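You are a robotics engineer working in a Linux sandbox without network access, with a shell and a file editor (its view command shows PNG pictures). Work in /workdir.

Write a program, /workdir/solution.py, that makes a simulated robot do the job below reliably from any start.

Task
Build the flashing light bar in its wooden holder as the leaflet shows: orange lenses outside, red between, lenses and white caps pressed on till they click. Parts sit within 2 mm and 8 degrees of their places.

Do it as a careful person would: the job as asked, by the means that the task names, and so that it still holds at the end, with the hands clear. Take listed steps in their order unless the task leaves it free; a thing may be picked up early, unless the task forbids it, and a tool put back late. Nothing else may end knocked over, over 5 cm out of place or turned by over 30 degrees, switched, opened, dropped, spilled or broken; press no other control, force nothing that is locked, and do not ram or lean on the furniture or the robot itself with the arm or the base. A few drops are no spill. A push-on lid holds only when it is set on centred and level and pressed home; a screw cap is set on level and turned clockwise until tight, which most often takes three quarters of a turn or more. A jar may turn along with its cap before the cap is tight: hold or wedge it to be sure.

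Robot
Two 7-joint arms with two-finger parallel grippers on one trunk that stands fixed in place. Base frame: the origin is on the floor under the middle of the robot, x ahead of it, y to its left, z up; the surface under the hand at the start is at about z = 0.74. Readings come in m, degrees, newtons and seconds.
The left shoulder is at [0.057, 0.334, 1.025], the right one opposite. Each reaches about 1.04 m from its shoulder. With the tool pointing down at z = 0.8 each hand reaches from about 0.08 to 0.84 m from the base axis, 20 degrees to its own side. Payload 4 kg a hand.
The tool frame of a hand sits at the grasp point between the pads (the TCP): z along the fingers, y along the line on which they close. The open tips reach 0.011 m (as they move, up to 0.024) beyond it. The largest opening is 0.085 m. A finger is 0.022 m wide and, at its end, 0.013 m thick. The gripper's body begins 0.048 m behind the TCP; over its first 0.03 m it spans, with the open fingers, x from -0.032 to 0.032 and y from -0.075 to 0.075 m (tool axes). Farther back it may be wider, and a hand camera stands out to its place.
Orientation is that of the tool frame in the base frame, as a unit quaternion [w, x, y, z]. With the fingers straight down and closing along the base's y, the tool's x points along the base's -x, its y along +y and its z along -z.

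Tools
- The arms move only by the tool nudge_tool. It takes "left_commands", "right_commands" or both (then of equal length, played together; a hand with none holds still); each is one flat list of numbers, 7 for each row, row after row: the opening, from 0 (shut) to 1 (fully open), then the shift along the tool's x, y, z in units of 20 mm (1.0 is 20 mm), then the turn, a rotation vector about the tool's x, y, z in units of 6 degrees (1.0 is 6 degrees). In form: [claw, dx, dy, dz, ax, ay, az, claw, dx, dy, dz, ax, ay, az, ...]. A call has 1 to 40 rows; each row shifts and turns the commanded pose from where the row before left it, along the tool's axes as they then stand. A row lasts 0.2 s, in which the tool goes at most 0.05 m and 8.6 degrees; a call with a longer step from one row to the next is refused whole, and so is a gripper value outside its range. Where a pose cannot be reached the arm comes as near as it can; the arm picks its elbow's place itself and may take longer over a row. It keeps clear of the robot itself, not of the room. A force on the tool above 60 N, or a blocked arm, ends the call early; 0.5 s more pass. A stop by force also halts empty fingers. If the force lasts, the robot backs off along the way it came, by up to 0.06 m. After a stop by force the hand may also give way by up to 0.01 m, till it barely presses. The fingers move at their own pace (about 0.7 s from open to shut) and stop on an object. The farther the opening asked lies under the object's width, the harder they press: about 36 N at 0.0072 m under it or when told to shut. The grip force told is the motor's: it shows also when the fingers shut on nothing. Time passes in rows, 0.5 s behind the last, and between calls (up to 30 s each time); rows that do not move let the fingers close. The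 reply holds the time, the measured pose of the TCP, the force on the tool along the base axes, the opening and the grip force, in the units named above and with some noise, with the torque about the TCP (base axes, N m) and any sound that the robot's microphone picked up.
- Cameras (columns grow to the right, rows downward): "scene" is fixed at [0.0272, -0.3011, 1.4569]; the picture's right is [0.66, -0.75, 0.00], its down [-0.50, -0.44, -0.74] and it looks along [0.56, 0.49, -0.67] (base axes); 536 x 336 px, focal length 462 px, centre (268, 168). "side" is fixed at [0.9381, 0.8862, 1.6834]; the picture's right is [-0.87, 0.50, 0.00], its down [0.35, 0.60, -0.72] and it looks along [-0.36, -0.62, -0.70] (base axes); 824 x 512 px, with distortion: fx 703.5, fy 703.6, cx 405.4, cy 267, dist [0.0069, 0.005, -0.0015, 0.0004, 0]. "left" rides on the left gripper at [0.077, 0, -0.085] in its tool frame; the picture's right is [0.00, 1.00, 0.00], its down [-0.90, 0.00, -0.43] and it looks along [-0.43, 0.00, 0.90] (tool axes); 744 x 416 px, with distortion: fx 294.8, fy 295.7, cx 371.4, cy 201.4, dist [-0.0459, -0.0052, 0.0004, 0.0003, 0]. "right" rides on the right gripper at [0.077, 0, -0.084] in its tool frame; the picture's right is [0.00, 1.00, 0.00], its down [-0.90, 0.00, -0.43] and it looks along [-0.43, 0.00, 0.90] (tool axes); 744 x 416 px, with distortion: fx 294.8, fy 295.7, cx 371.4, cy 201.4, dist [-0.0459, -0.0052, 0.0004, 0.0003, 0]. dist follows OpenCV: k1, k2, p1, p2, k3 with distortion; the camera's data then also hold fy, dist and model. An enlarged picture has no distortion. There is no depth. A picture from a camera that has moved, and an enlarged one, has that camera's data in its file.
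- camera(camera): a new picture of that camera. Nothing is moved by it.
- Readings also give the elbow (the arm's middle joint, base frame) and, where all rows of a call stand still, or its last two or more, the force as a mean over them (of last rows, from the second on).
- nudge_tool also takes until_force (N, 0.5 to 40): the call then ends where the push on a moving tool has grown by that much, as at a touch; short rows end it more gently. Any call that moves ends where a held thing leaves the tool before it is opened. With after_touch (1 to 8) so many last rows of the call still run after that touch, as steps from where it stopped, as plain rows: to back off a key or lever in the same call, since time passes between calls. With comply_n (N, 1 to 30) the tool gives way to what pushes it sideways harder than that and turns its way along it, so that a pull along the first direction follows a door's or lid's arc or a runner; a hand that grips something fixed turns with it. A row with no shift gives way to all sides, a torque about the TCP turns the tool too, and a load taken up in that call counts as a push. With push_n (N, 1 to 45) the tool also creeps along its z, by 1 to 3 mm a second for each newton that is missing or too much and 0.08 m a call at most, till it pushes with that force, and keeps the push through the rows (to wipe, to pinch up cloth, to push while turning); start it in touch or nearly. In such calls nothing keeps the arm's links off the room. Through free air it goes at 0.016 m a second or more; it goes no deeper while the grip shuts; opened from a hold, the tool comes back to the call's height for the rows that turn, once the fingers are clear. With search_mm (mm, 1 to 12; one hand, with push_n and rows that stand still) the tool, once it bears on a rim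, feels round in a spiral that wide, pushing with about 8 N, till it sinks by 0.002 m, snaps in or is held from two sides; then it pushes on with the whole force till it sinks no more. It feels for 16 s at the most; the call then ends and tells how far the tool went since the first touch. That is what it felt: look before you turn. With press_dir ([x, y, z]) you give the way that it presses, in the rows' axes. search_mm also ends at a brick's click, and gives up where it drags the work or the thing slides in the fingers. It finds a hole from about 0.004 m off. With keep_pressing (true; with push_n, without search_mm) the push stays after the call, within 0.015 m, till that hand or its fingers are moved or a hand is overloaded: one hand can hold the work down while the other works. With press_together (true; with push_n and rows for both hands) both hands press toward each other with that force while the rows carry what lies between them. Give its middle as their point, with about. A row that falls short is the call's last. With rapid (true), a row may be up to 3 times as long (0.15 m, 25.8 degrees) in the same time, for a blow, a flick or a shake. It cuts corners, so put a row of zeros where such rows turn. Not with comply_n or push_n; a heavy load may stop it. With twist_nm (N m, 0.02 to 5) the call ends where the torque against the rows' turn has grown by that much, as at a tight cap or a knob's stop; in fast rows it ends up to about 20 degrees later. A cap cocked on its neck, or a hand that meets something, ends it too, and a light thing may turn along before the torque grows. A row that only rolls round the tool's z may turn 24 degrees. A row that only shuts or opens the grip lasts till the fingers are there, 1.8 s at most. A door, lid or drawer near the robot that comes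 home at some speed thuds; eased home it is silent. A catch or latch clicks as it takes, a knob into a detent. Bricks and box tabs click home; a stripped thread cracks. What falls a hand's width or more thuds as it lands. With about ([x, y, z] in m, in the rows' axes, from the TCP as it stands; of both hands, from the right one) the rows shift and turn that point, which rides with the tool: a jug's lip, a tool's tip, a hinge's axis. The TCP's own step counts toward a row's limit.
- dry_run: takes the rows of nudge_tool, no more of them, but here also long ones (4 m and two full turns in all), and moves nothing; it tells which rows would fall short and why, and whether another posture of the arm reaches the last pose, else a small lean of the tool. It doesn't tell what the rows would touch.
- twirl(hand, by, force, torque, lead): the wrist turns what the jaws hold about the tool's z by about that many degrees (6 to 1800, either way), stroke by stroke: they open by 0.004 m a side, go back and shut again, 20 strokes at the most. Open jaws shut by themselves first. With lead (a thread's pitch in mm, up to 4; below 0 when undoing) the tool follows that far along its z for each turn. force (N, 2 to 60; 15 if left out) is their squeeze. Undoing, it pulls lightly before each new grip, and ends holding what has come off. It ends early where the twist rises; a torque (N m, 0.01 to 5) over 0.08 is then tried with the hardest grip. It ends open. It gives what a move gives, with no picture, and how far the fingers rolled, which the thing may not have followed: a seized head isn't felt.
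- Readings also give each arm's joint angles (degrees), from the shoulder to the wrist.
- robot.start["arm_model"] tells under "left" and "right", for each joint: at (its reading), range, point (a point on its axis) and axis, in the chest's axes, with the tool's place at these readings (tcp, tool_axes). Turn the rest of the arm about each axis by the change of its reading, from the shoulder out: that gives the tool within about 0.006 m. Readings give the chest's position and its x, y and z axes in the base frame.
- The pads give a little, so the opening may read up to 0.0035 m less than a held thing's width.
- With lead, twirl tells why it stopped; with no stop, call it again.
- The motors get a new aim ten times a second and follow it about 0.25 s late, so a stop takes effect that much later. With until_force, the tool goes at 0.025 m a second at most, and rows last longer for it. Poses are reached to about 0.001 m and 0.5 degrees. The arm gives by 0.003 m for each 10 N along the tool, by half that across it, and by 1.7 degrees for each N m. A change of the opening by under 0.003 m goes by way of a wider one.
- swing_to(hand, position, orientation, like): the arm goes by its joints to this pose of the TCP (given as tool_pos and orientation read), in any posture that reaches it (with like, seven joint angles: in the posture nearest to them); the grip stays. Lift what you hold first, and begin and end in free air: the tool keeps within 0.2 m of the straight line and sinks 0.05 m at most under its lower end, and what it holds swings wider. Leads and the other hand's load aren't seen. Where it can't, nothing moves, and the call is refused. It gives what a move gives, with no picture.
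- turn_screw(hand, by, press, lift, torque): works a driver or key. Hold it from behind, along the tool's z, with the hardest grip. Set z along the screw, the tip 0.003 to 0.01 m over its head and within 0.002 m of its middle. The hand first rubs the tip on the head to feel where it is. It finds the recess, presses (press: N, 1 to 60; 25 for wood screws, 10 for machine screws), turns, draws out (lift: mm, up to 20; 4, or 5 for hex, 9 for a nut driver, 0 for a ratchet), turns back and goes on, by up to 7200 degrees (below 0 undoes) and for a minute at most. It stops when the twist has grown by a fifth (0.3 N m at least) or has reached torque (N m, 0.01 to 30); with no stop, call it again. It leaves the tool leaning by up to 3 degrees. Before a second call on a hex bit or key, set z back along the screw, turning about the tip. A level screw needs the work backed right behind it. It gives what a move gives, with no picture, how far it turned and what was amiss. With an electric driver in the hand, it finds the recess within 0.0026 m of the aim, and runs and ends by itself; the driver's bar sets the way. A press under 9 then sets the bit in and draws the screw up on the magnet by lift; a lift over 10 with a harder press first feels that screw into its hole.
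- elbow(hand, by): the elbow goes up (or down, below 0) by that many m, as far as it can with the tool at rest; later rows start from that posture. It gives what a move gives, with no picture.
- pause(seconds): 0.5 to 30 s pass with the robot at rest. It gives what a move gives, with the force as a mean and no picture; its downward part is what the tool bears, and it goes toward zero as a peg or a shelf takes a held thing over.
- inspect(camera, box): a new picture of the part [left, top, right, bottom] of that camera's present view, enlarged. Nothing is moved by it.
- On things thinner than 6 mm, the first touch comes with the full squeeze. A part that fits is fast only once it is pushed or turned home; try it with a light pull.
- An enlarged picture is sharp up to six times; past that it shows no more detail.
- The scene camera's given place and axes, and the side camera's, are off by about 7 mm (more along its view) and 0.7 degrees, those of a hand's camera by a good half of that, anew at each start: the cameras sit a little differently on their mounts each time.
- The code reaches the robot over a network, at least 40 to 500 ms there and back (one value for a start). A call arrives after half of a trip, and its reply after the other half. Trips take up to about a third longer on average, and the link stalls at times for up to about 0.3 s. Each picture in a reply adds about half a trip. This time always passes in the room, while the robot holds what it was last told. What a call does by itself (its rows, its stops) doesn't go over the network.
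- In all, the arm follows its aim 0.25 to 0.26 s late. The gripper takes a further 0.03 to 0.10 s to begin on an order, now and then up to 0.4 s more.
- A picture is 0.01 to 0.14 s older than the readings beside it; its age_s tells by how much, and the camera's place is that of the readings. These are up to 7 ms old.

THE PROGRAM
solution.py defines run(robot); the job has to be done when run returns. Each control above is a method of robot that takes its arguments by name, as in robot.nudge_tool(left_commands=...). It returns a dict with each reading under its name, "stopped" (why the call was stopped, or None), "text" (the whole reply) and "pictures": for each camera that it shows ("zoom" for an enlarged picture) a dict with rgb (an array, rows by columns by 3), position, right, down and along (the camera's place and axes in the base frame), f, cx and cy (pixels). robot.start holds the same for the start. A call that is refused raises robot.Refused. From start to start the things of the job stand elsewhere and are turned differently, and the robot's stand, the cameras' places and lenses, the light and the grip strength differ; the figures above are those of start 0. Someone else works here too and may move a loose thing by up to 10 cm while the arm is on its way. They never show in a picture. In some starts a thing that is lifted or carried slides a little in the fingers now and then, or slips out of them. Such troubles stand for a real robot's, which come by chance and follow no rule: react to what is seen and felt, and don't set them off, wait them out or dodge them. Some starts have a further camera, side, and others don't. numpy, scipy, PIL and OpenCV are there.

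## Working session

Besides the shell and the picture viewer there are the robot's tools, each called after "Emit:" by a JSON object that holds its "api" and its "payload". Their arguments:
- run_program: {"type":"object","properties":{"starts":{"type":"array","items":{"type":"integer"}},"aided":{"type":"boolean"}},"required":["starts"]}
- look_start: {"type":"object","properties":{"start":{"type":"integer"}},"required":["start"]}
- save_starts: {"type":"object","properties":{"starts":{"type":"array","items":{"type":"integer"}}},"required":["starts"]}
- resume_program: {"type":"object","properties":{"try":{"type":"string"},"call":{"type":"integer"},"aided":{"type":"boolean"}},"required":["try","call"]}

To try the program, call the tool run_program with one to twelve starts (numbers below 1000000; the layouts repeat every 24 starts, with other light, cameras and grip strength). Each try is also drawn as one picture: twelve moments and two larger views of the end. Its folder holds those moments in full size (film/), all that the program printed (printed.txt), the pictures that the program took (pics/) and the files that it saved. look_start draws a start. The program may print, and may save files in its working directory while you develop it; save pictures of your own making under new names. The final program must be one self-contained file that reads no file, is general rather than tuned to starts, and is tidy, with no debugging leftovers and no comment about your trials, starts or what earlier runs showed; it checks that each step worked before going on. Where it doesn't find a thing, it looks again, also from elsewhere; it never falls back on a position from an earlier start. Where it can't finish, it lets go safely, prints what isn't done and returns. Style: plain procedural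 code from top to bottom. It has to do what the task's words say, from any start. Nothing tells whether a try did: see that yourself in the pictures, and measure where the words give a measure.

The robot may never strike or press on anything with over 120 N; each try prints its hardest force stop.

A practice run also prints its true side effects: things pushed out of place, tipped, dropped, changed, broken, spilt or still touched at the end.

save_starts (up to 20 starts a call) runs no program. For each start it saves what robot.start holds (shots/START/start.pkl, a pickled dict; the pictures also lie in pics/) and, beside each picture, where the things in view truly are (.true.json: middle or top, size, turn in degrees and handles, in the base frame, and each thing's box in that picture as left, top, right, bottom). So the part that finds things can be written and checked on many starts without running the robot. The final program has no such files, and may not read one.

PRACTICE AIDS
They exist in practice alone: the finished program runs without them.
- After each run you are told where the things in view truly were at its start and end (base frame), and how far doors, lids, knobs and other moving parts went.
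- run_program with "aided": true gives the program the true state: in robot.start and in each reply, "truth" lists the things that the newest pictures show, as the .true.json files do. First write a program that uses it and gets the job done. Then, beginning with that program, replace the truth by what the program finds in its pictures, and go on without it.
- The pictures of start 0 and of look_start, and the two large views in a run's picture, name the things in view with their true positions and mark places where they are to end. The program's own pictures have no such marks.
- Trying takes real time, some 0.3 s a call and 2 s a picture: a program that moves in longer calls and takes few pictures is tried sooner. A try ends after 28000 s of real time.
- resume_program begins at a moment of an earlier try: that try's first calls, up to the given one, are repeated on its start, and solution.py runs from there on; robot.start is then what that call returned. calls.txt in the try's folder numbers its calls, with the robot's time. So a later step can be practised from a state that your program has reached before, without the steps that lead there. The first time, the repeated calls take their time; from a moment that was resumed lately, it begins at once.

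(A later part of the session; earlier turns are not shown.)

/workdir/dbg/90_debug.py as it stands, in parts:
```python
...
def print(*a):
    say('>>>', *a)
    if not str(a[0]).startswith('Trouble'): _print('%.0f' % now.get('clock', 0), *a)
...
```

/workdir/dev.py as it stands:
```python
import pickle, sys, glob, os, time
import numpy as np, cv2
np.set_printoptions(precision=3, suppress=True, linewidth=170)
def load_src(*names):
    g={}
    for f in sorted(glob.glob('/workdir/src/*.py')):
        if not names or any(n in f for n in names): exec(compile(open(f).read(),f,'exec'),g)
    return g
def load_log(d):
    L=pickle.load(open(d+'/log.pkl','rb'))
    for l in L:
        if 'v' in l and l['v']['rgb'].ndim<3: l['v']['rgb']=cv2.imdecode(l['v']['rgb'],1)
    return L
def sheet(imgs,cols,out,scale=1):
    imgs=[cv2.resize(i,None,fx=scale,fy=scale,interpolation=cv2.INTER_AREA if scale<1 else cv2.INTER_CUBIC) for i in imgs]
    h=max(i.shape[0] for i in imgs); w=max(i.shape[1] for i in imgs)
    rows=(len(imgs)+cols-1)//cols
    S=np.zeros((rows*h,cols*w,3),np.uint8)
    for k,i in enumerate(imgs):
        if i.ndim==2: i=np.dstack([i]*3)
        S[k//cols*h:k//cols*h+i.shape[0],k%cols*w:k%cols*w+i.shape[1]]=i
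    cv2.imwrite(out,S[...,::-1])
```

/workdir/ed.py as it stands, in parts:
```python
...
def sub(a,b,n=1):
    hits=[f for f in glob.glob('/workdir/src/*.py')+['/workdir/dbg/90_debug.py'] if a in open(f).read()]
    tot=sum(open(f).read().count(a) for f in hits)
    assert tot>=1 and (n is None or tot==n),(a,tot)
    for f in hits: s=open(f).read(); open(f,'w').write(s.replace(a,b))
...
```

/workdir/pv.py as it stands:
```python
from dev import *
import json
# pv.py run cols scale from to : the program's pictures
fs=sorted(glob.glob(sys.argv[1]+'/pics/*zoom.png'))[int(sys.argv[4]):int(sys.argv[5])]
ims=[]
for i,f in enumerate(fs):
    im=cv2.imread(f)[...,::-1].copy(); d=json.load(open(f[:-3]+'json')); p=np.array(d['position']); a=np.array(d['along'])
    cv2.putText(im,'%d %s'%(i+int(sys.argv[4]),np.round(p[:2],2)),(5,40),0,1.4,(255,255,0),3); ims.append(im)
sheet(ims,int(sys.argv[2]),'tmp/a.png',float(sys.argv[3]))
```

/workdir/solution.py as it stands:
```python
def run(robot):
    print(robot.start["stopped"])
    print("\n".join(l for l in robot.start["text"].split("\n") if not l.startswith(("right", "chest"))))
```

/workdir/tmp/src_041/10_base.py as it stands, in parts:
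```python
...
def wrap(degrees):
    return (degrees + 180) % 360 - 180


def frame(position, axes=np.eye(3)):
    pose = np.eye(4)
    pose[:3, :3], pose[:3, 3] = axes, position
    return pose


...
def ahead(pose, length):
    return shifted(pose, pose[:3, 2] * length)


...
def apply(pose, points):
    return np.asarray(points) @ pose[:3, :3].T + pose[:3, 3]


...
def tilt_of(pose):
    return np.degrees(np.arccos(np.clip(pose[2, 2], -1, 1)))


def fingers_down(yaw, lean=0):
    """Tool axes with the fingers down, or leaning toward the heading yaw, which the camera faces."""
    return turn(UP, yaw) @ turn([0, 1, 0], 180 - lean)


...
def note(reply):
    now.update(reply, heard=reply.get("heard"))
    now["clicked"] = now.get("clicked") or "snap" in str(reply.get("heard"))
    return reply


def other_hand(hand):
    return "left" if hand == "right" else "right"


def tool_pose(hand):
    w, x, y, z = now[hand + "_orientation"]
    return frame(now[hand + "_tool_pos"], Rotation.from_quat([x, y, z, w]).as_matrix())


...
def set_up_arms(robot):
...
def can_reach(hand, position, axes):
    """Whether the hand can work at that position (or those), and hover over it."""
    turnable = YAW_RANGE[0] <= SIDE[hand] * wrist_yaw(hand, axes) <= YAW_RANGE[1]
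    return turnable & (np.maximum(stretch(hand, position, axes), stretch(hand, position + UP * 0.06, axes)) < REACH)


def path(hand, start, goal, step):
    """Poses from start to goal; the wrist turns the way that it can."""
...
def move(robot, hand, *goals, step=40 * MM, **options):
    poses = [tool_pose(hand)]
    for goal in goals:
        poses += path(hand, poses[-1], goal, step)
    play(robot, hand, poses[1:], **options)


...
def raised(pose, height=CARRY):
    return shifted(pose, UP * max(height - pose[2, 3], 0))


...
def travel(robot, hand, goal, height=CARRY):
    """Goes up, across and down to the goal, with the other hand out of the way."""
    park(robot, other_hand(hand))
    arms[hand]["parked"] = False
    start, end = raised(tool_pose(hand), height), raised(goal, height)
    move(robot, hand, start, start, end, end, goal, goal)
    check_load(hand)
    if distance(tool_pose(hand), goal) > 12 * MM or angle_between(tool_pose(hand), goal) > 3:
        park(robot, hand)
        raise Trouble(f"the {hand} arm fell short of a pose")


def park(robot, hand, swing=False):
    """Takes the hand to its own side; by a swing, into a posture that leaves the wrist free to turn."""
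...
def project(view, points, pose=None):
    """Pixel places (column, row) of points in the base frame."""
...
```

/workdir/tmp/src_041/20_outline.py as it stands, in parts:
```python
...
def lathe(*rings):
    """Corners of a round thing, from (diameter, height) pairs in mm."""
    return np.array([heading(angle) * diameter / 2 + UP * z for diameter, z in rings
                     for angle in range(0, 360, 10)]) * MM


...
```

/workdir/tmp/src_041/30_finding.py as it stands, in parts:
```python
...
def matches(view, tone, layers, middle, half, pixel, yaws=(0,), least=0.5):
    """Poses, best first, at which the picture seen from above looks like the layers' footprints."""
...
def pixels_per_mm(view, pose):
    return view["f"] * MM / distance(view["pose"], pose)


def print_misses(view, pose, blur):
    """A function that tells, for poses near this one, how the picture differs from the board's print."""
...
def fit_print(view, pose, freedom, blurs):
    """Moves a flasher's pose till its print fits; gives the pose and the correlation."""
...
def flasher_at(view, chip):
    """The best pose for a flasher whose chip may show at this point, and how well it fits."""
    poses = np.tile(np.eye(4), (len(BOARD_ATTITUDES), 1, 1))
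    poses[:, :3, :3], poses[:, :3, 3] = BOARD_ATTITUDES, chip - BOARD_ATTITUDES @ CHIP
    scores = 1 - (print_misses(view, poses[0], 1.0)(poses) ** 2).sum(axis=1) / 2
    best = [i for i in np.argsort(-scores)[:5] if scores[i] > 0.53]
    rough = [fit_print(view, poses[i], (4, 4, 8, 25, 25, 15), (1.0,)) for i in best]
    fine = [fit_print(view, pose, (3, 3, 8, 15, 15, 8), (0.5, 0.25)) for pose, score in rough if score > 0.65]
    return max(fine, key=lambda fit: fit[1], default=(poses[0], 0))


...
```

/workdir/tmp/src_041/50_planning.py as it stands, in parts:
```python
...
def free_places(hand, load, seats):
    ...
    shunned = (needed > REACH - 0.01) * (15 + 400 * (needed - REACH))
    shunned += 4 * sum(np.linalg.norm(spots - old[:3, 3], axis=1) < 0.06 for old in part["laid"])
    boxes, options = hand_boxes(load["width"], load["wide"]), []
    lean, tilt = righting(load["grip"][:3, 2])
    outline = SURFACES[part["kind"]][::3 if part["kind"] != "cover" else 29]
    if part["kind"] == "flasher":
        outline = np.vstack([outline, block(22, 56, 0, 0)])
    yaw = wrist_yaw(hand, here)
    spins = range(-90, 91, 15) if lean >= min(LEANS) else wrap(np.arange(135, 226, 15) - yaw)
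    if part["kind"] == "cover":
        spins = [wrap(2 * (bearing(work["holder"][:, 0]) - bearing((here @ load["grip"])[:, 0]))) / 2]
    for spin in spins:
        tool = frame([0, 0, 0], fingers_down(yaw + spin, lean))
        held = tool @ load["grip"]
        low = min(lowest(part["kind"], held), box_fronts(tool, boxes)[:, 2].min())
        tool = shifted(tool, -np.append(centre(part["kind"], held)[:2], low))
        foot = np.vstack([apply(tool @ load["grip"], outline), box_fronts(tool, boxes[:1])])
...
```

```bash
cd /workdir && python - <<'EOF'
from ed import *
EOF
cat ed.py; grep -c "blocked" runs/*/log.txt | grep -v ":0"; cat > dbg/probe2.py <<'EOF'

def run(robot):
    set_up_arms(robot)
    for hand in SIDE:
        park(robot, hand, swing=True)
    hand = 'left'; arms[hand]['width'] = .03
    for x, y, yaw in itertools.product((.43, .5, .58, .66), (-.15, -.03, .1, .25), (135, 180, 225)):
        pose = frame([x, y, .81], fingers_down(yaw, -45))
        if not can_reach(hand, pose[:3, 3], pose): continue
        wrist = ahead(pose, -arms[hand]['length'])[:3, 3]
        out = []
        try:
            travel(robot, hand, frame([x, y, .84], fingers_down(yaw)))
            for goal in (pose, ahead(pose, -.08), frame([x, y, .84], fingers_down(90))):
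                t = now['clock']; move(robot, hand, goal)
                out.append('%s%.1fs E%s J6 %.0f' % ('STOP ' * bool(now['stopped']), now['clock'] - t, np.round(now['left_elbow'], 2).tolist(), now['left_joint angles'][5]))
                if now['stopped']:
                    note(robot.elbow(hand=hand, by=.2)); out.append('up E%s' % np.round(now['left_elbow'], 2).tolist())
        except Exception as e: out.append(str(e)[:60])
        open('log.txt', 'a').write('%s %s %s W%s %s\n' % (x, y, yaw, wrist.round(2).tolist(), ' | '.join(out)))
        park(robot, hand)
EOF
cat src/*.py dbg/probe2.py > solution.py
```

```text
import re,glob
def sub(a,b,n=1):
    hits=[f for f in glob.glob('/workdir/src/*.py')+['/workdir/dbg/90_debug.py'] if a in open(f).read()]
    tot=sum(open(f).read().count(a) for f in hits)
    assert tot>=1 and (n is None or tot==n),(a,tot)
    for f in hits: s=open(f).read(); open(f,'w').write(s.replace(a,b))
def func(name,text):
    """replace (or delete) a top-level function"""
    for f in glob.glob('/workdir/src/*.py'):
        s=open(f).read(); m=re.search(r'^def %s\(.*?(?=\n\n\n|\Z)'%name,s,re.S|re.M)
        if m:
            tail=s[m.end():]
            new=text.strip('\n')
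            if not new: tail=tail[3:]
            elif not tail: tail='\n'
            open(f,'w').write(s[:m.start()]+new+tail); return
    raise KeyError(name)
runs/024_start48/log.txt:3
```

Emit:
{"api": "run_program", "payload": {"starts": [19], "aided": true}}

```text
start 19: the program ran to its end; ended at 921 s after 272 calls; force stops 0; side effects: none; picture: runs/048_start19/film.png
truly, at the start (base frame, m): flasher unit middle [0.615, 0.037, 0.743], turned -91.0 degrees; flasher unit middle [0.636, 0.161, 0.743], turned -145.0 degrees; flasher unit middle [0.53, -0.056, 0.743], turned -82.0 degrees; flasher unit middle [0.749, -0.145, 0.743], turned 70.0 degrees; black front cover middle [0.83, -0.068, 0.748], turned -102.0 degrees; white post cap middle [0.757, 0.031, 0.747], turned -105.0 degrees; white post cap middle [0.691, 0.143, 0.747], turned -69.0 degrees; orange lens middle [0.588, -0.19, 0.75], turned -79.0 degrees; red lens middle [0.564, -0.118, 0.75], turned 66.0 degrees; red lens middle [0.691, -0.274, 0.75], turned 6.0 degrees; orange lens middle [0.597, -0.282, 0.75], turned -84.0 degrees; red signal lamp middle [0.54, 0.26, 0.752], turned -89.0 degrees; teal round cell middle [0.6, 0.245, 0.751], turned -90.0 degrees; teal round cell middle [0.65, 0.245, 0.751], turned -90.0 degrees; green signal lamp middle [0.54, 0.31, 0.752], turned -85.0 degrees; blue relay middle [0.547, 0.362, 0.758], turned -95.0 degrees
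truly, at the end (base frame, m): flasher unit middle [0.615, 0.037, 0.743], turned -91.0 degrees; flasher unit middle [0.636, 0.161, 0.743], turned -145.0 degrees; flasher unit middle [0.53, -0.056, 0.743], turned -82.0 degrees; flasher unit middle [0.749, -0.145, 0.743], turned 70.0 degrees; black front cover middle [0.83, -0.068, 0.748], turned -102.0 degrees; white post cap middle [0.757, 0.031, 0.747], turned -105.0 degrees; white post cap middle [0.691, 0.143, 0.747], turned -69.0 degrees; orange lens middle [0.588, -0.19, 0.75], turned -79.0 degrees; red lens middle [0.564, -0.118, 0.75], turned 66.0 degrees; red lens middle [0.691, -0.274, 0.75], turned 6.0 degrees; orange lens middle [0.597, -0.282, 0.75], turned -84.0 degrees; blue relay middle [0.547, 0.362, 0.758], turned -95.0 degrees; yellow fuse carrier middle [0.547, 0.41, 0.752], turned -86.0 degrees; brown probe block middle [0.547, 0.455, 0.752], turned -92.0 degrees; green signal lamp middle [0.54, 0.31, 0.752], turned -85.0 degrees; red signal lamp middle [0.54, 0.26, 0.752], turned -89.0 degrees
```

```bash
cd /workdir; sed 's/, /,/g' runs/048_start19/log.txt; grep -B3 -A3 blocked runs/024_start48/log.txt | cut -c1-220 | head -30
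```

```text
0.43 -0.15 135 W[0.28,0.0,1.03] 2.7s E[0.17,0.05,1.32] J6 -26 | 1.5s E[0.13,0.11,1.38] J6 -23 | 3.6s E[0.3,0.1,1.29] J6 64
0.43 -0.15 180 W[0.21,-0.15,1.03] 3.4s E[0.05,-0.02,1.26] J6 25 | 2.0s E[0.04,0.03,1.32] J6 39 | 4.7s E[0.33,0.12,1.27] J6 66
0.43 -0.15 225 W[0.28,-0.3,1.03] 2.3s E[0.13,-0.06,1.17] J6 81 | 1.6s E[0.12,-0.06,1.16] J6 95 | 5.9s E[0.31,0.11,1.28] J6 65
0.43 -0.03 135 W[0.28,0.12,1.03] 2.6s E[0.3,0.18,1.34] J6 -41 | 1.5s E[0.24,0.23,1.39] J6 -38 | 3.5s E[0.27,0.15,1.34] J6 51
0.43 -0.03 180 W[0.21,-0.03,1.03] 5.0s E[0.26,0.1,1.31] J6 57 | 1.5s E[0.22,0.12,1.35] J6 61 | 4.8s E[0.4,0.26,1.27] J6 67
0.43 -0.03 225 W[0.28,-0.18,1.03] 2.1s E[0.11,-0.03,1.24] J6 60 | 1.7s E[0.08,-0.01,1.26] J6 71 | 5.6s E[0.31,0.2,1.33] J6 54
0.43 0.1 135 W[0.28,0.25,1.03] 2.6s E[0.35,0.34,1.33] J6 -42 | 1.7s E[0.36,0.38,1.32] J6 -42 | 3.5s E[0.24,0.21,1.38] J6 42
0.43 0.1 180 W[0.21,0.1,1.03] 2.4s E[0.04,-0.01,1.26] J6 -23 | 3.3s E[0.0,0.08,1.36] J6 -16 | 4.7s E[0.23,0.18,1.38] J6 44
0.43 0.1 225 W[0.28,-0.05,1.03] 2.5s E[0.09,-0.01,1.28] J6 39 | 1.3s E[0.05,0.02,1.31] J6 52 | 5.7s E[0.29,0.27,1.37] J6 45
0.43 0.25 135 W[0.28,0.4,1.03] 2.3s E[0.26,0.56,1.31] J6 -23 | 2.1s E[0.25,0.6,1.29] J6 -22 | 3.3s E[0.25,0.33,1.4] J6 38
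0.43 0.25 180 W[0.21,0.25,1.03] 2.8s E[0.24,0.29,1.4] J6 -24 | 1.5s E[0.26,0.33,1.39] J6 -29 | 4.3s E[0.23,0.23,1.39] J6 39
0.43 0.25 225 W[0.28,0.1,1.03] 2.3s E[0.1,-0.02,1.26] J6 10 | 2.0s E[0.04,0.05,1.34] J6 27 | 5.8s E[0.26,0.35,1.39] J6 38
0.5 -0.15 135 W[0.35,0.0,1.03] 2.9s E[0.24,0.08,1.31] J6 -21 | 1.4s E[0.19,0.13,1.37] J6 -20 | 3.6s E[0.34,0.1,1.24] J6 73
0.5 -0.15 180 W[0.28,-0.15,1.03] 2.5s E[0.05,-0.04,1.22] J6 20 | 2.7s E[0.05,0.01,1.29] J6 29 | 4.6s E[0.34,0.11,1.24] J6 72
0.5 -0.15 225 W[0.35,-0.3,1.03] 2.2s E[0.18,-0.06,1.14] J6 84 | 1.3s E[0.18,-0.06,1.14] J6 88 | 8.0s E[0.23,-0.0,1.22] J6 78
0.5 -0.03 135 W[0.35,0.12,1.03] 2.6s E[0.32,0.21,1.33] J6 -32 | 2.0s E[0.26,0.26,1.38] J6 -28 | 3.7s E[0.33,0.17,1.31] J6 59
0.5 -0.03 180 W[0.28,-0.03,1.03] 2.3s E[0.07,-0.02,1.25] J6 1 | 3.4s E[0.04,0.04,1.33] J6 14 | 4.8s E[0.36,0.21,1.29] J6 62
0.5 -0.03 225 W[0.35,-0.18,1.03] 2.2s E[0.15,-0.03,1.22] J6 60 | 1.8s E[0.12,-0.03,1.24] J6 70 | 6.0s E[0.34,0.19,1.3] J6 60
0.5 0.1 135 W[0.35,0.25,1.03] 2.5s E[0.36,0.39,1.31] J6 -34 | 1.3s E[0.28,0.43,1.37] J6 -28 | 3.5s E[0.32,0.27,1.35] J6 51
0.5 0.1 180 W[0.28,0.1,1.03] 2.3s E[0.12,0.01,1.29] J6 -22 | 1.5s E[0.04,0.04,1.33] J6 -13 | 4.7s E[0.32,0.27,1.35] J6 50
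0.5 0.1 225 W[0.35,-0.05,1.03] 2.5s E[0.14,-0.01,1.26] J6 39 | 1.5s E[0.1,0.01,1.3] J6 50 | 6.0s E[0.33,0.27,1.34] J6 52
0.5 0.25 135 W[0.35,0.4,1.03] 2.2s E[0.28,0.58,1.28] J6 -18 | 1.4s E[0.18,0.62,1.31] J6 -6 | 3.5s E[0.31,0.4,1.36] J6 49
0.5 0.25 180 W[0.28,0.25,1.03] 5.5s E[0.42,0.5,1.16] J6 90 | 2.2s E[0.43,0.52,1.05] J6 106 | 4.7s E[0.41,0.55,1.14] J6 91
0.5 0.25 225 W[0.35,0.1,1.03] 2.4s E[0.15,-0.01,1.25] J6 11 | 1.3s E[0.08,0.01,1.3] J6 24 | 5.8s E[0.3,0.35,1.37] J6 45
0.58 -0.15 135 W[0.43,0.0,1.03] 2.7s E[0.3,0.12,1.29] J6 -13 | 1.4s E[0.26,0.15,1.35] J6 -14 | 3.6s E[0.37,0.09,1.16] J6 88
0.58 -0.15 180 W[0.36,-0.15,1.03] 2.5s E[0.13,-0.04,1.21] J6 22 | 1.7s E[0.08,-0.02,1.26] J6 26 | 4.7s E[0.36,0.07,1.16] J6 87
0.58 -0.03 135 W[0.43,0.12,1.03] 2.7s E[0.36,0.26,1.31] J6 -20 | 1.5s E[0.31,0.3,1.36] J6 -18 | 3.3s E[0.37,0.17,1.26] J6 68
0.58 -0.03 180 W[0.36,-0.03,1.03] 3.1s E[0.14,-0.02,1.25] J6 2 | 2.4s E[0.07,0.01,1.29] J6 7 | 4.7s E[0.36,0.16,1.27] J6 68
0.58 -0.03 225 W[0.43,-0.18,1.03] 2.5s E[0.2,-0.03,1.19] J6 62 | 1.4s E[0.17,-0.03,1.21] J6 71 | 6.0s E[0.37,0.18,1.26] J6 68
0.58 0.1 135 W[0.43,0.25,1.03] 2.4s E[0.37,0.42,1.29] J6 -20 | 1.4s E[0.31,0.46,1.34] J6 -16 | 3.5s E[0.37,0.26,1.31] J6 60
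0.58 0.1 180 W[0.36,0.1,1.03] 2.4s E[0.2,0.03,1.29] J6 -17 | 1.3s E[0.12,0.06,1.34] J6 -12 | 4.5s E[0.37,0.27,1.31] J6 59
0.58 0.1 225 W[0.43,-0.05,1.03] 2.1s E[0.21,0.0,1.24] J6 42 | 1.7s E[0.16,0.01,1.28] J6 51 | 5.8s E[0.37,0.28,1.3] J6 60
0.58 0.25 135 W[0.43,0.4,1.03] 2.1s E[0.3,0.58,1.26] J6 -8 | 1.5s E[0.22,0.61,1.3] J6 1 | 3.6s E[0.35,0.37,1.32] J6 56
0.58 0.25 180 W[0.36,0.25,1.03] 2.5s E[0.31,0.18,1.33] J6 -36 | 1.5s E[0.23,0.2,1.39] J6 -32 | 5.0s E[0.35,0.38,1.32] J6 56
0.58 0.25 225 W[0.43,0.1,1.03] 2.4s E[0.21,0.01,1.24] J6 15 | 1.4s E[0.15,0.01,1.29] J6 25 | 5.7s E[0.35,0.35,1.33] J6 55
0.66 -0.15 135 W[0.51,0.0,1.03] the left arm fell short of a pose
0.66 -0.15 180 W[0.44,-0.15,1.03] the left arm fell short of a pose
0.66 -0.03 135 W[0.51,0.12,1.03] 2.7s E[0.39,0.28,1.28] J6 -9 | 1.5s E[0.35,0.32,1.33] J6 -9 | 3.8s E[0.41,0.16,1.19] J6 83
0.66 -0.03 180 W[0.44,-0.03,1.03] 2.5s E[0.21,0.0,1.24] J6 6 | 1.4s E[0.15,0.01,1.29] J6 8 | 4.5s E[0.41,0.15,1.18] J6 84
0.66 -0.03 225 W[0.51,-0.18,1.03] 3.1s E[0.26,-0.02,1.14] J6 68 | 1.4s E[0.24,-0.02,1.17] J6 76 | 6.6s E[0.4,0.15,1.19] J6 83
0.66 0.1 135 W[0.51,0.25,1.03] 2.4s E[0.39,0.43,1.26] J6 -8 | 1.6s E[0.34,0.47,1.31] J6 -5 | 3.6s E[0.39,0.23,1.26] J6 69
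0.66 0.1 180 W[0.44,0.1,1.03] 2.6s E[0.26,0.07,1.28] J6 -12 | 1.3s E[0.19,0.08,1.33] J6 -9 | 4.5s E[0.41,0.26,1.25] J6 71
0.66 0.1 225 W[0.51,-0.05,1.03] 3.2s E[0.25,0.01,1.21] J6 45 | 1.5s E[0.22,0.01,1.25] J6 53 | 5.8s E[0.41,0.26,1.25] J6 71
0.66 0.25 135 W[0.51,0.4,1.03] 3.2s E[0.34,0.56,1.24] J6 2 | 1.7s E[0.27,0.58,1.29] J6 9 | 3.5s E[0.39,0.35,1.28] J6 65
0.66 0.25 180 W[0.44,0.25,1.03] 2.7s E[0.33,0.22,1.33] J6 -26 | 1.4s E[0.27,0.22,1.37] J6 -23 | 4.8s E[0.4,0.36,1.27] J6 66
0.66 0.25 225 W[0.51,0.1,1.03] 2.0s E[0.28,0.05,1.25] J6 23 | 1.5s E[0.22,0.05,1.29] J6 32 | 6.1s E[0.4,0.37,1.27] J6 66
 443.3   took w 38.1 grip [6.3 -0.0 10.3]
 443.3 HAND OVER
 447.9   TRUE tilted orange lens [0.5, -0.02, 0.933] 1.0 90
 454.4   play right {} miss [-10.8 -159.2 -20.3] F [-1.1, 0.3, 0.0] w 54.7/0N heard None stopped in row 29 (right hand): the arm was blocked (forearm on something outside); the commanded pose is now the measured one []
 456.9   play right {'until_force': 4} miss [-1.8 -152.4 -15.7] F [-0.6, 0.0, 0.1] w 54.7/0N heard None stopped in row 9 (right hand): the arm was blocked (forearm on something outside); the commanded pose is now the mea
 459.4   play right {} miss [7.6 -84.5 31.2] F [-0.3, -0.1, -0.6] w 54.7/0N heard None stopped in row 3 (right hand): the arm was blocked (forearm on something outside); the commanded pose is now the measured one []
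 459.4 Trouble: the right hand did not get hold of the orange lens
 460.7   carry 85 to [-128.3 -152.8 35.2] yaw 15 lean 38
 476.1   TRUE tilted orange lens [0.457, -0.093, 0.776] -53.0 142
```

```bash
cd /workdir && cat > dbg/probe3.py <<'EOF'

def run(robot):
    note(robot.start)
    for hand in SIDE:
        arms[hand] = {"shoulder": np.array([0.057, SIDE[hand] * .334, 1.025]), "length": .31, "width": .03, "load": None, "parked": hand == 'right'}
    hand = 'left'
    def show(tag):
        print(tag, now['clock'], np.round(now['left_tool_pos'], 3).tolist(), 'E', np.round(now['left_elbow'], 2).tolist(), np.round(now['left_joint angles']).tolist(), (now['stopped'] or '')[:90], [l[:150] for l in now['text'].split('\n') if 'elbow' in l and '_elbow' not in l])
    show('start')
    if MODE == 'elbow':
        try: note(robot.elbow(hand=hand, by=.2))
        except robot.Refused as e: print('REFUSED', e)
        show('elbow')
    for goal in (frame([.5, -.035, .844], fingers_down(180)), frame([.5, -.035, .79], fingers_down(180)), frame([.575, -.017, .80], fingers_down(90))):
        start, end = raised(tool_pose(hand), CARRY), raised(goal, CARRY)
        move(robot, hand, start, start, end, end, goal, goal); show('go')
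    goal = frame(arms[hand]["shoulder"] + [0.36, SIDE[hand] * 0.08, -0.02], fingers_down(SIDE[hand] * 60))
    x, y, z, w = Rotation.from_matrix(goal[:3, :3]).as_quat()
    move(robot, hand, raised(tool_pose(hand), CARRY + 0.06), goal); show('park')
    try:
        note(robot.swing_to(hand=hand, position=goal[:3, 3].tolist(), orientation=[w, x, y, z], like=[-25, 15, -20, 105, 5, 60, 100])); show('swing')
    except robot.Refused as e:
        print('REFUSED', e)
EOF
(cat src/*.py dbg/probe3.py; echo 'MODE = "plain"') > solution.py
```

```text
(no output)
```

Emit:
{"api": "resume_program", "payload": {"try": "041_start240", "call": 118}}

```text
start 240: the program ran to its end; ended at 329 s after 5 calls; force stops 0; side effects: none; picture: runs/049_start240/film.png
truly, at the start (base frame, m): flasher unit middle [0.513, -0.011, 0.743], turned 75.0 degrees; flasher unit middle [0.511, 0.308, 0.743], turned 83.0 degrees; flasher unit middle [0.579, 0.31, 0.743], turned -54.0 degrees; flasher unit middle [0.689, 0.218, 0.743], turned -155.0 degrees; black front cover middle [0.674, 0.064, 0.748], turned 83.0 degrees; white post cap middle [0.519, 0.255, 0.747], turned -63.0 degrees; white post cap middle [0.552, 0.267, 0.747], turned -91.0 degrees; orange lens middle [0.461, -0.085, 0.75], turned -69.0 degrees; red lens middle [0.436, 0.006, 0.75], turned -78.0 degrees; red lens middle [0.638, -0.157, 0.75], turned -104.0 degrees; orange lens middle [0.541, -0.137, 0.75], turned -85.0 degrees; red signal lamp middle [0.44, 0.41, 0.752], turned -89.0 degrees; teal round cell middle [0.5, 0.395, 0.751], turned -90.0 degrees; teal round cell middle [0.55, 0.395, 0.751], turned -90.0 degrees; green signal lamp middle [0.44, 0.46, 0.752], turned -85.0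 degrees; yellow t-shirt middle [0.529, -0.375, 0.778]
truly, at the end (base frame, m): flasher unit middle [0.505, -0.035, 0.743], turned -3.0 degrees; flasher unit middle [0.575, 0.08, 0.757], turned -90.0 degrees; flasher unit middle [0.576, 0.127, 0.757], turned -89.0 degrees; flasher unit middle [0.575, 0.031, 0.757], turned -90.0 degrees; black front cover middle [0.67, 0.009, 0.748], turned 83.0 degrees; white post cap middle [0.519, 0.255, 0.747], turned -63.0 degrees; white post cap middle [0.552, 0.267, 0.747], turned -91.0 degrees; orange lens middle [0.461, -0.085, 0.75], turned -69.0 degrees; red lens middle [0.436, 0.006, 0.75], turned -78.0 degrees; red lens middle [0.638, -0.157, 0.75], turned -104.0 degrees; orange lens middle [0.541, -0.137, 0.75], turned -85.0 degrees; red signal lamp middle [0.44, 0.41, 0.752], turned -89.0 degrees; yellow t-shirt middle [0.529, -0.375, 0.778]; green signal lamp middle [0.44, 0.46, 0.752], turned -85.0 degrees; blue relay middle [0.447, 0.512, 0.758], turned -95.0 degrees; teal round cell middle [0.5, 0.395, 0.751], turned -90.0 degrees
start 312.6 [0.479, -0.034, 0.782] E [0.04, -0.04, 1.23] [94.0, 60.0, 50.0, 114.0, -7.0, -1.0, -63.0] stopped in row 2 (left hand): the arm was blocked (arm near the robot's body); the command []
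go 316.6 [0.501, -0.036, 0.845] E [0.28, 0.12, 1.31] [44.0, 46.0, 8.0, 75.0, -6.0, 59.0, -35.0]  []
go 318.7 [0.499, -0.035, 0.79] E [0.3, 0.11, 1.29] [43.0, 50.0, 7.0, 78.0, -7.0, 52.0, -34.0]  []
go 323.2 [0.576, -0.016, 0.799] E [0.37, 0.17, 1.26] [27.0, 56.0, -14.0, 64.0, 14.0, 61.0, 47.0]  []
park 327.3 [0.416, 0.414, 1.006] E [0.13, 0.38, 1.44] [-31.0, 12.0, -21.0, 102.0, 4.0, 67.0, 129.0]  []
swing 328.6 [0.417, 0.414, 1.005] E [0.13, 0.38, 1.44] [-33.0, 12.0, -24.0, 102.0, 5.0, 67.0, 128.0]  []
```

```bash
cd /workdir && python - <<'EOF'
s=open('dbg/probe3.py').read()
s=s.replace("    if MODE == 'elbow':","    back = ahead(tool_pose(hand), -.065)\n    for _ in range(3):\n        move(robot, hand, back); show('back')\n        if not now['stopped']: break\n    if MODE == 'elbow':")
open('dbg/probe3.py','w').write(s)
EOF
(cat src/*.py dbg/probe3.py; echo 'MODE = "plain"') > solution.py
```

```text
(no output)
```

Emit:
{"api": "resume_program", "payload": {"try": "041_start240", "call": 118}}

```text
start 240: the program ran to its end; ended at 341 s after 6 calls; force stops 0; side effects: none; picture: runs/050_start240/film.png
truly, at the start (base frame, m): flasher unit middle [0.513, -0.011, 0.743], turned 75.0 degrees; flasher unit middle [0.511, 0.308, 0.743], turned 83.0 degrees; flasher unit middle [0.579, 0.31, 0.743], turned -54.0 degrees; flasher unit middle [0.689, 0.218, 0.743], turned -155.0 degrees; black front cover middle [0.674, 0.064, 0.748], turned 83.0 degrees; white post cap middle [0.519, 0.255, 0.747], turned -63.0 degrees; white post cap middle [0.552, 0.267, 0.747], turned -91.0 degrees; orange lens middle [0.461, -0.085, 0.75], turned -69.0 degrees; red lens middle [0.436, 0.006, 0.75], turned -78.0 degrees; red lens middle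 [0.638, -0.157, 0.75], turned -104.0 degrees; orange lens middle [0.541, -0.137, 0.75], turned -85.0 degrees; red signal lamp middle [0.44, 0.41, 0.752], turned -89.0 degrees; teal round cell middle [0.5, 0.395, 0.751], turned -90.0 degrees; teal round cell middle [0.55, 0.395, 0.751], turned -90.0 degrees; green signal lamp middle [0.44, 0.46, 0.752], turned -85.0 degrees; yellow t-shirt middle [0.529, -0.375, 0.778]
truly, at the end (base frame, m): flasher unit middle [0.505, -0.035, 0.743], turned -3.0 degrees; flasher unit middle [0.575, 0.08, 0.757], turned -90.0 degrees; flasher unit middle [0.576, 0.127, 0.757], turned -89.0 degrees; flasher unit middle [0.575, 0.031, 0.757], turned -90.0 degrees; black front cover middle [0.67, 0.009, 0.748], turned 83.0 degrees; white post cap middle [0.519, 0.255, 0.747], turned -63.0 degrees; white post cap middle [0.552, 0.267, 0.747], turned -91.0 degrees; orange lens middle [0.461, -0.085, 0.75], turned -69.0 degrees; red lens middle [0.436, 0.006, 0.75], turned -78.0 degrees; red lens middle [0.638, -0.157, 0.75], turned -104.0 degrees; orange lens middle [0.522, -0.123, 0.75], turned -98.0 degrees; red signal lamp middle [0.44, 0.41, 0.752], turned -89.0 degrees; yellow t-shirt middle [0.529, -0.375, 0.778]; green signal lamp middle [0.44, 0.46, 0.752], turned -85.0 degrees; blue relay middle [0.447, 0.512, 0.758], turned -95.0 degrees; teal round cell middle [0.5, 0.395, 0.751], turned -90.0 degrees
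start 312.6 [0.479, -0.034, 0.782] E [0.04, -0.04, 1.23] [94.0, 60.0, 50.0, 114.0, -7.0, -1.0, -63.0] stopped in row 2 (left hand): the arm was blocked (arm near the robot's body); the command []
back 317.4 [0.433, -0.032, 0.827] E [0.08, 0.04, 1.32] [86.0, 44.0, 28.0, 118.0, -97.0, -23.0, 32.0]  []
go 321.1 [0.5, -0.037, 0.846] E [0.36, 0.21, 1.29] [22.0, 51.0, -35.0, 74.0, -150.0, -64.0, 120.0]  []
go 323.2 [0.499, -0.033, 0.791] E [0.38, 0.2, 1.27] [22.0, 55.0, -34.0, 77.0, -147.0, -57.0, 118.0]  []
go 327.3 [0.558, -0.022, 0.825] E [0.47, 0.28, 1.07] [9.0, 85.0, -100.0, 64.0, -91.0, -101.0, 175.0]  []
park 328.4 [0.559, -0.02, 0.84] E [0.47, 0.27, 1.07] [10.0, 85.0, -102.0, 64.0, -90.0, -104.0, 176.0]  []
swing 340.7 [0.418, 0.414, 1.005] E [0.13, 0.38, 1.44] [-32.0, 12.0, -23.0, 102.0, 5.0, 67.0, 128.0]  []
```

```bash
cd /workdir && python - <<'EOF'
from ed import *
sub('''    best = [i for i in np.argsort(-scores)[:5] if scores[i] > 0.53]
''','''    level = np.argmax(scores * (BOARD_ATTITUDES[:, 2, 2] > 0.99))    # its mirror image may crowd it out
    best = [i for i in {*np.argsort(-scores)[:5], level} if scores[i] > 0.53 - 0.08 * (i == level)]
''')
sub('''    park(robot, other_hand(hand))
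    arms[hand]["parked"] = False
''','''    park(robot, other_hand(hand))
    if abs(now[hand + "_joint angles"][4]) > 85:                 # the wrist has flipped over in a leaning pose
        park(robot, hand)
    arms[hand]["parked"] = False
''')
sub("raised(tool_pose(hand), CARRY + 0.06), goal)","raised(tool_pose(hand), CARRY + 0.12), goal)")
sub("else wrap(np.arange(135, 226, 15) - yaw)","else SIDE[hand] * np.array([135, 150, 165]) - yaw")
EOF
python t29.py | tail -30 | cut -c30- | sort | uniq -c | sort -rn | awk '{print $(NF-1), $NF}' | sort | uniq -c; grep -ho "J \[[^]]*\]" runs/044*/log.txt | tr -d '[],' | awk '{print $6}' | sort -n | sed -n '1p;$p'; python pv.py runs/041_start245 5 0.36 14 60
```

```text
      7 1, 0.86)]
      7 2, 0.86)]
-22.1
62.4
```

View /workdir/tmp/a.png

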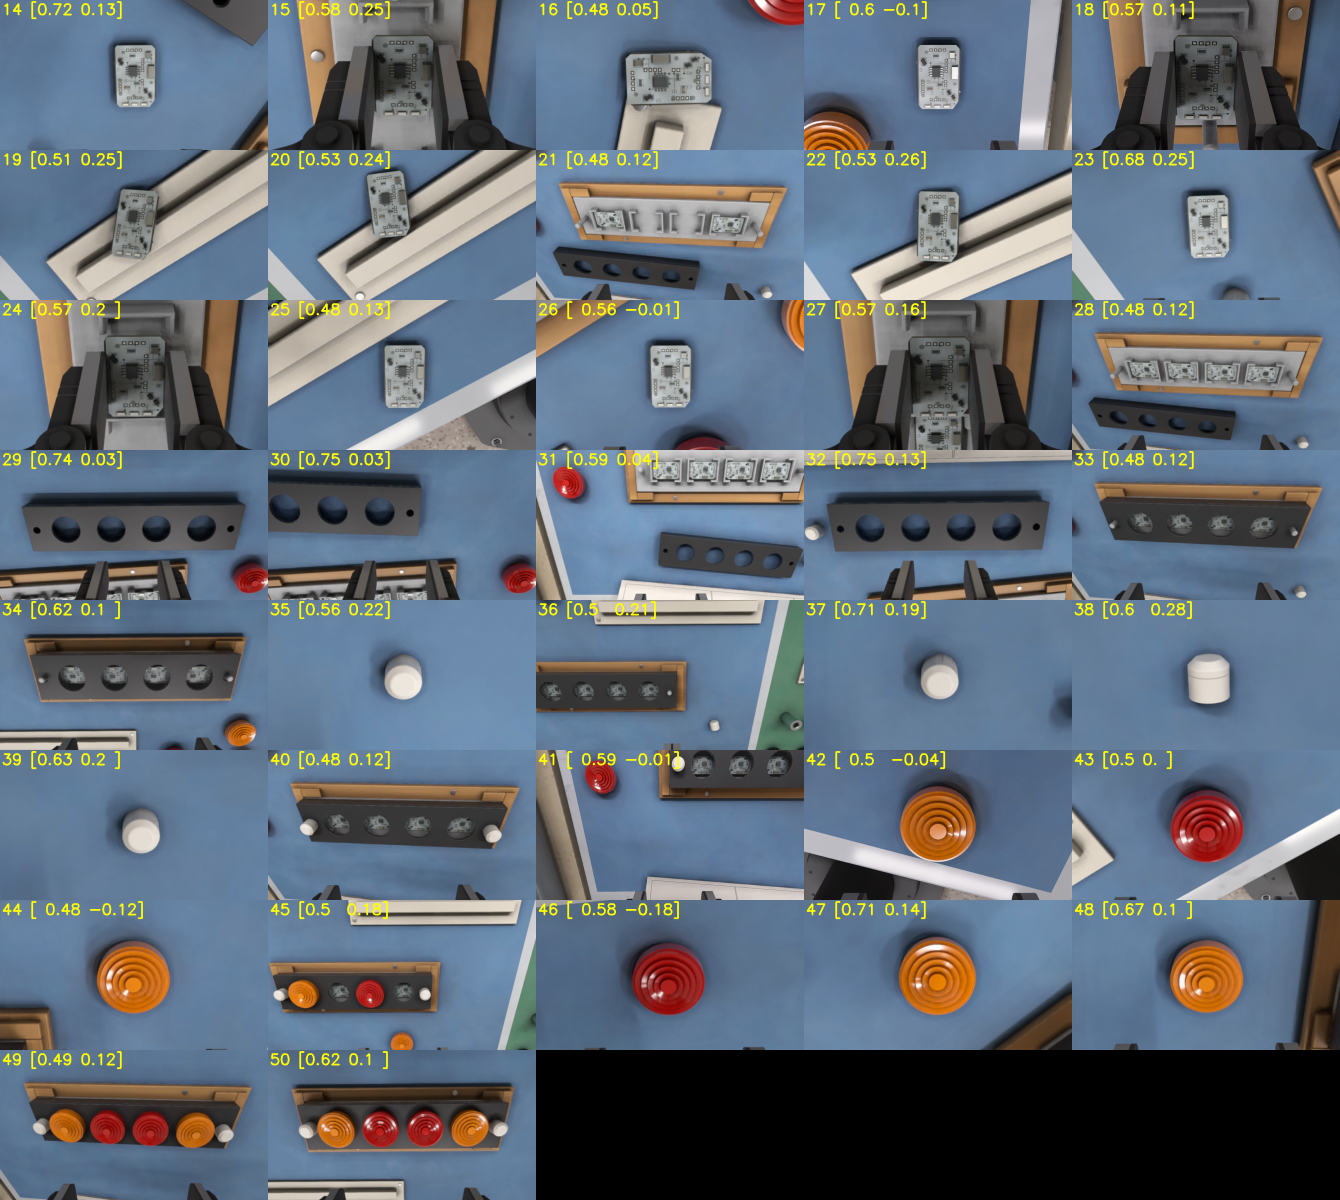

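```bash
cd /workdir && cat > t30.py <<'EOF'
from dev import *
from multiprocessing import Pool
g=load_src(); globals().update(g)
def mirrored(view,pose):
    face=apply(pose,UP*CHIP[2]); sight=face-view['pose'][:3,3]
    axes=(np.eye(3)-2*np.outer(sight,sight)/(sight@sight))@pose[:3,:3]*[1,1,-1]
    return frame(face-axes[:,2]*CHIP[2],axes)
def variants(view,chip):
    poses=np.tile(np.eye(4),(len(BOARD_ATTITUDES),1,1))
    poses[:,:3,:3],poses[:,:3,3]=BOARD_ATTITUDES,chip-BOARD_ATTITUDES@CHIP
    scores=1-(print_misses(view,poses[0],1.0)(poses)**2).sum(axis=1)/2
    level=np.argmax(scores*(BOARD_ATTITUDES[:,2,2]>.99))
    def ref(p):
        p,s=fit_print(view,p,(4,4,8,25,25,15),(1.0,))
        return fit_print(view,p,(3,3,8,15,15,8),(.5,.25)) if s>.65 else (p,0)
    old=[ref(poses[i]) for i in np.argsort(-scores)[:5] if scores[i]>.53]+[(poses[0],0)]
    lev=[ref(poses[level])] if scores[level]>.45 else []
    B=lambda f:max(f,key=lambda x:x[1])
    a=B(old); b=B(old+lev)
    c=B([a,ref(mirrored(view,a[0]))]) if a[1] else a
    d=B([b,ref(mirrored(view,b[0]))]) if b[1] else b
    return a,b,c,d
def one(run):
    out=[]; rng=np.random.default_rng(1)
    try: L=load_log(run)
    except Exception: return out
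    for k,l in enumerate(L):
        if l.get('tag')!='look_again' or not l.get('truth'): continue
        v=l['v']; P=v['pose']
        T=[t for t in l['truth'] if 'flasher' in t['name'] and t['tilt']<70 and t['centre'][2]>.73 and np.linalg.norm(project(v,np.array(t['centre']))-[372,208])<70 and pixels_per_mm(v,frame(t['centre']))>4]
        if not T: continue
        t=T[0]
        m=np.array([*t['centre'][:2],max(t['centre'][2]-.003,.74)])+[*rng.normal(size=2)*.002,0]
        chips=matches(v,dark,[(lathe((6,CHIP[2]/MM)),1)],m,[.012]*2,.7*MM)
        R_=[variants(v,c[:3,3]+UP*CHIP[2]) for c in chips]
        res=[max([r[i] for r in R_]+[(np.eye(4),0)],key=lambda x:x[1]) for i in range(4)]
        out.append((run[5:],k,t['tilt'],[(round(tilt_of(p)),round(float(q),2)) for p,q in res]))
    return out
if __name__=='__main__':
    runs=sorted(os.path.dirname(f) for f in glob.glob('runs/0[234]*/log.pkl') if f[5:8]>='025' and f[5:8]!='039')
    with Pool(2) as Pl: R_=sum(Pl.map(one,runs,1),[])
    print(len(runs),len(R_),'tilted',sum(r[2]>8 for r in R_))
    for i in range(4): print(i,'missed',sum(r[3][i][1]<=.66 for r in R_),'wrong',sum(r[3][i][1]>.66 and abs(r[3][i][0]-r[2])>8 for r in R_))
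    for r in R_:
        if any(q<=.66 or abs(t-r[2])>8 for t,q in r[3]): print(r)
EOF
time timeout 560 python t30.py
```

```text
56 766 tilted 243
0 missed 34 wrong 12
1 missed 33 wrong 11
2 missed 34 wrong 11
3 missed 33 wrong 11
('025_start28', 22, 17, [(32, 0.81), (32, 0.81), (32, 0.81), (32, 0.81)])
('025_start32', 18, 41, [(0, 0.0), (0, 0.0), (0, 0.0), (0, 0.0)])
('027_start75', 33, 0, [(10, 0.0), (10, 0.0), (10, 0.0), (10, 0.0)])
('027_start75', 41, 0, [(0, 0.0), (0, 0.0), (0, 0.0), (0, 0.0)])
('027_start77', 41, 0, [(3, 0.59), (3, 0.59), (3, 0.59), (3, 0.59)])
('027_start78', 24, 0, [(12, 0.83), (12, 0.83), (12, 0.83), (12, 0.83)])
('027_start78', 105, 0, [(0, 0.0), (0, 0.0), (0, 0.0), (0, 0.0)])
('028_start74', 38, 11, [(11, 0.66), (11, 0.66), (11, 0.66), (11, 0.66)])
('028_start74', 46, 9, [(0, 0.0), (0, 0.0), (0, 0.0), (0, 0.0)])
('028_start74', 49, 10, [(9, 0.64), (9, 0.64), (9, 0.64), (9, 0.64)])
('028_start74', 52, 11, [(10, 0.66), (10, 0.66), (10, 0.66), (10, 0.66)])
('028_start74', 54, 11, [(11, 0.65), (11, 0.65), (11, 0.65), (11, 0.65)])
('028_start74', 56, 10, [(10, 0.66), (10, 0.66), (10, 0.66), (10, 0.66)])
('028_start74', 58, 10, [(10, 0.66), (10, 0.66), (10, 0.66), (10, 0.66)])
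('028_start76', 24, 17, [(32, 0.81), (32, 0.81), (32, 0.81), (32, 0.81)])
('028_start80', 20, 41, [(13, 0.0), (13, 0.0), (13, 0.0), (13, 0.0)])
('028_start82', 24, 0, [(26, 0.83), (26, 0.83), (26, 0.83), (26, 0.83)])
('029_start98', 41, 0, [(44, 0.72), (1, 0.83), (1, 0.83), (1, 0.83)])
('030_start97', 48, 9, [(0, 0.0), (10, 0.69), (0, 0.0), (10, 0.69)])
('030_start99', 20, 9, [(19, 0.0), (19, 0.0), (19, 0.0), (19, 0.0)])
('030_start99', 23, 9, [(0, 0.0), (0, 0.0), (0, 0.0), (0, 0.0)])
('030_start99', 26, 9, [(0, 0.0), (0, 0.0), (0, 0.0), (0, 0.0)])
('030_start99', 29, 9, [(0, 0.0), (0, 0.0), (0, 0.0), (0, 0.0)])
('030_start99', 32, 9, [(0, 0.0), (0, 0.0), (0, 0.0), (0, 0.0)])
('030_start99', 35, 9, [(0, 0.0), (0, 0.0), (0, 0.0), (0, 0.0)])
('030_start99', 38, 9, [(0, 0.0), (0, 0.0), (0, 0.0), (0, 0.0)])
('030_start99', 41, 9, [(0, 0.0), (0, 0.0), (0, 0.0), (0, 0.0)])
('030_start99', 44, 9, [(4, 0.0), (4, 0.0), (4, 0.0), (4, 0.0)])
('030_start99', 47, 9, [(0, 0.0), (0, 0.0), (0, 0.0), (0, 0.0)])
('030_start99', 50, 9, [(0, 0.0), (0, 0.0), (0, 0.0), (0, 0.0)])
('030_start99', 53, 9, [(3, 0.0), (3, 0.0), (3, 0.0), (3, 0.0)])
('030_start99', 56, 9, [(0, 0.0), (0, 0.0), (0, 0.0), (0, 0.0)])
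('030_start99', 59, 9, [(20, 0.0), (20, 0.0), (20, 0.0), (20, 0.0)])
('030_start99', 62, 9, [(0, 0.0), (0, 0.0), (0, 0.0), (0, 0.0)])
('031_start99', 36, 27, [(28, 0.0), (28, 0.0), (28, 0.0), (28, 0.0)])
('031_start99', 50, 0, [(20, 0.83), (20, 0.83), (20, 0.83), (20, 0.83)])
('032_start128', 20, 41, [(10, 0.0), (10, 0.0), (10, 0.0), (10, 0.0)])
('032_start131', 14, 0, [(26, 0.82), (26, 0.82), (26, 0.82), (26, 0.82)])
('036_start39', 17, 38, [(0, 0.0), (0, 0.0), (0, 0.0), (0, 0.0)])
('036_start41', 21, 0, [(17, 0.82), (17, 0.82), (17, 0.82), (17, 0.82)])
('036_start65', 21, 0, [(16, 0.82), (16, 0.82), (16, 0.82), (16, 0.82)])
('037_start29', 17, 0, [(29, 0.8), (29, 0.8), (29, 0.8), (29, 0.8)])
('037_start29', 34, 9, [(0, 0.0), (9, 0.64), (0, 0.0), (9, 0.64)])
('037_start34', 18, 0, [(27, 0.84), (27, 0.84), (27, 0.84), (27, 0.84)])
('037_start34', 27, 9, [(0, 0.0), (10, 0.66), (0, 0.0), (10, 0.66)])
('040_start43', 29, 0, [(27, 0.82), (27, 0.82), (27, 0.82), (27, 0.82)])
real	8m25.345s
user	16m13.437s
sys	0m17.783s
```

```bash
cd /workdir && python - <<'EOF'
s=open('dbg/probe3.py').read()
s=s.replace("""        start, end = raised(tool_pose(hand), CARRY), raised(goal, CARRY)
        move(robot, hand, start, start, end, end, goal, goal); show('go')""","""        try: travel(robot, hand, goal)
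        except Trouble as e: print(e)
        show('go')""")
s=s.replace("def run(robot):\n","def run(robot):\n    global move\n    m0 = move\n    def move(*a, **k):\n        m0(*a, **k); show('  move')\n",1)
open('dbg/probe4.py','w').write(s)
EOF
(cat src/*.py dbg/probe4.py; echo 'MODE = "plain"') > solution.py
```

```text
(no output)
```

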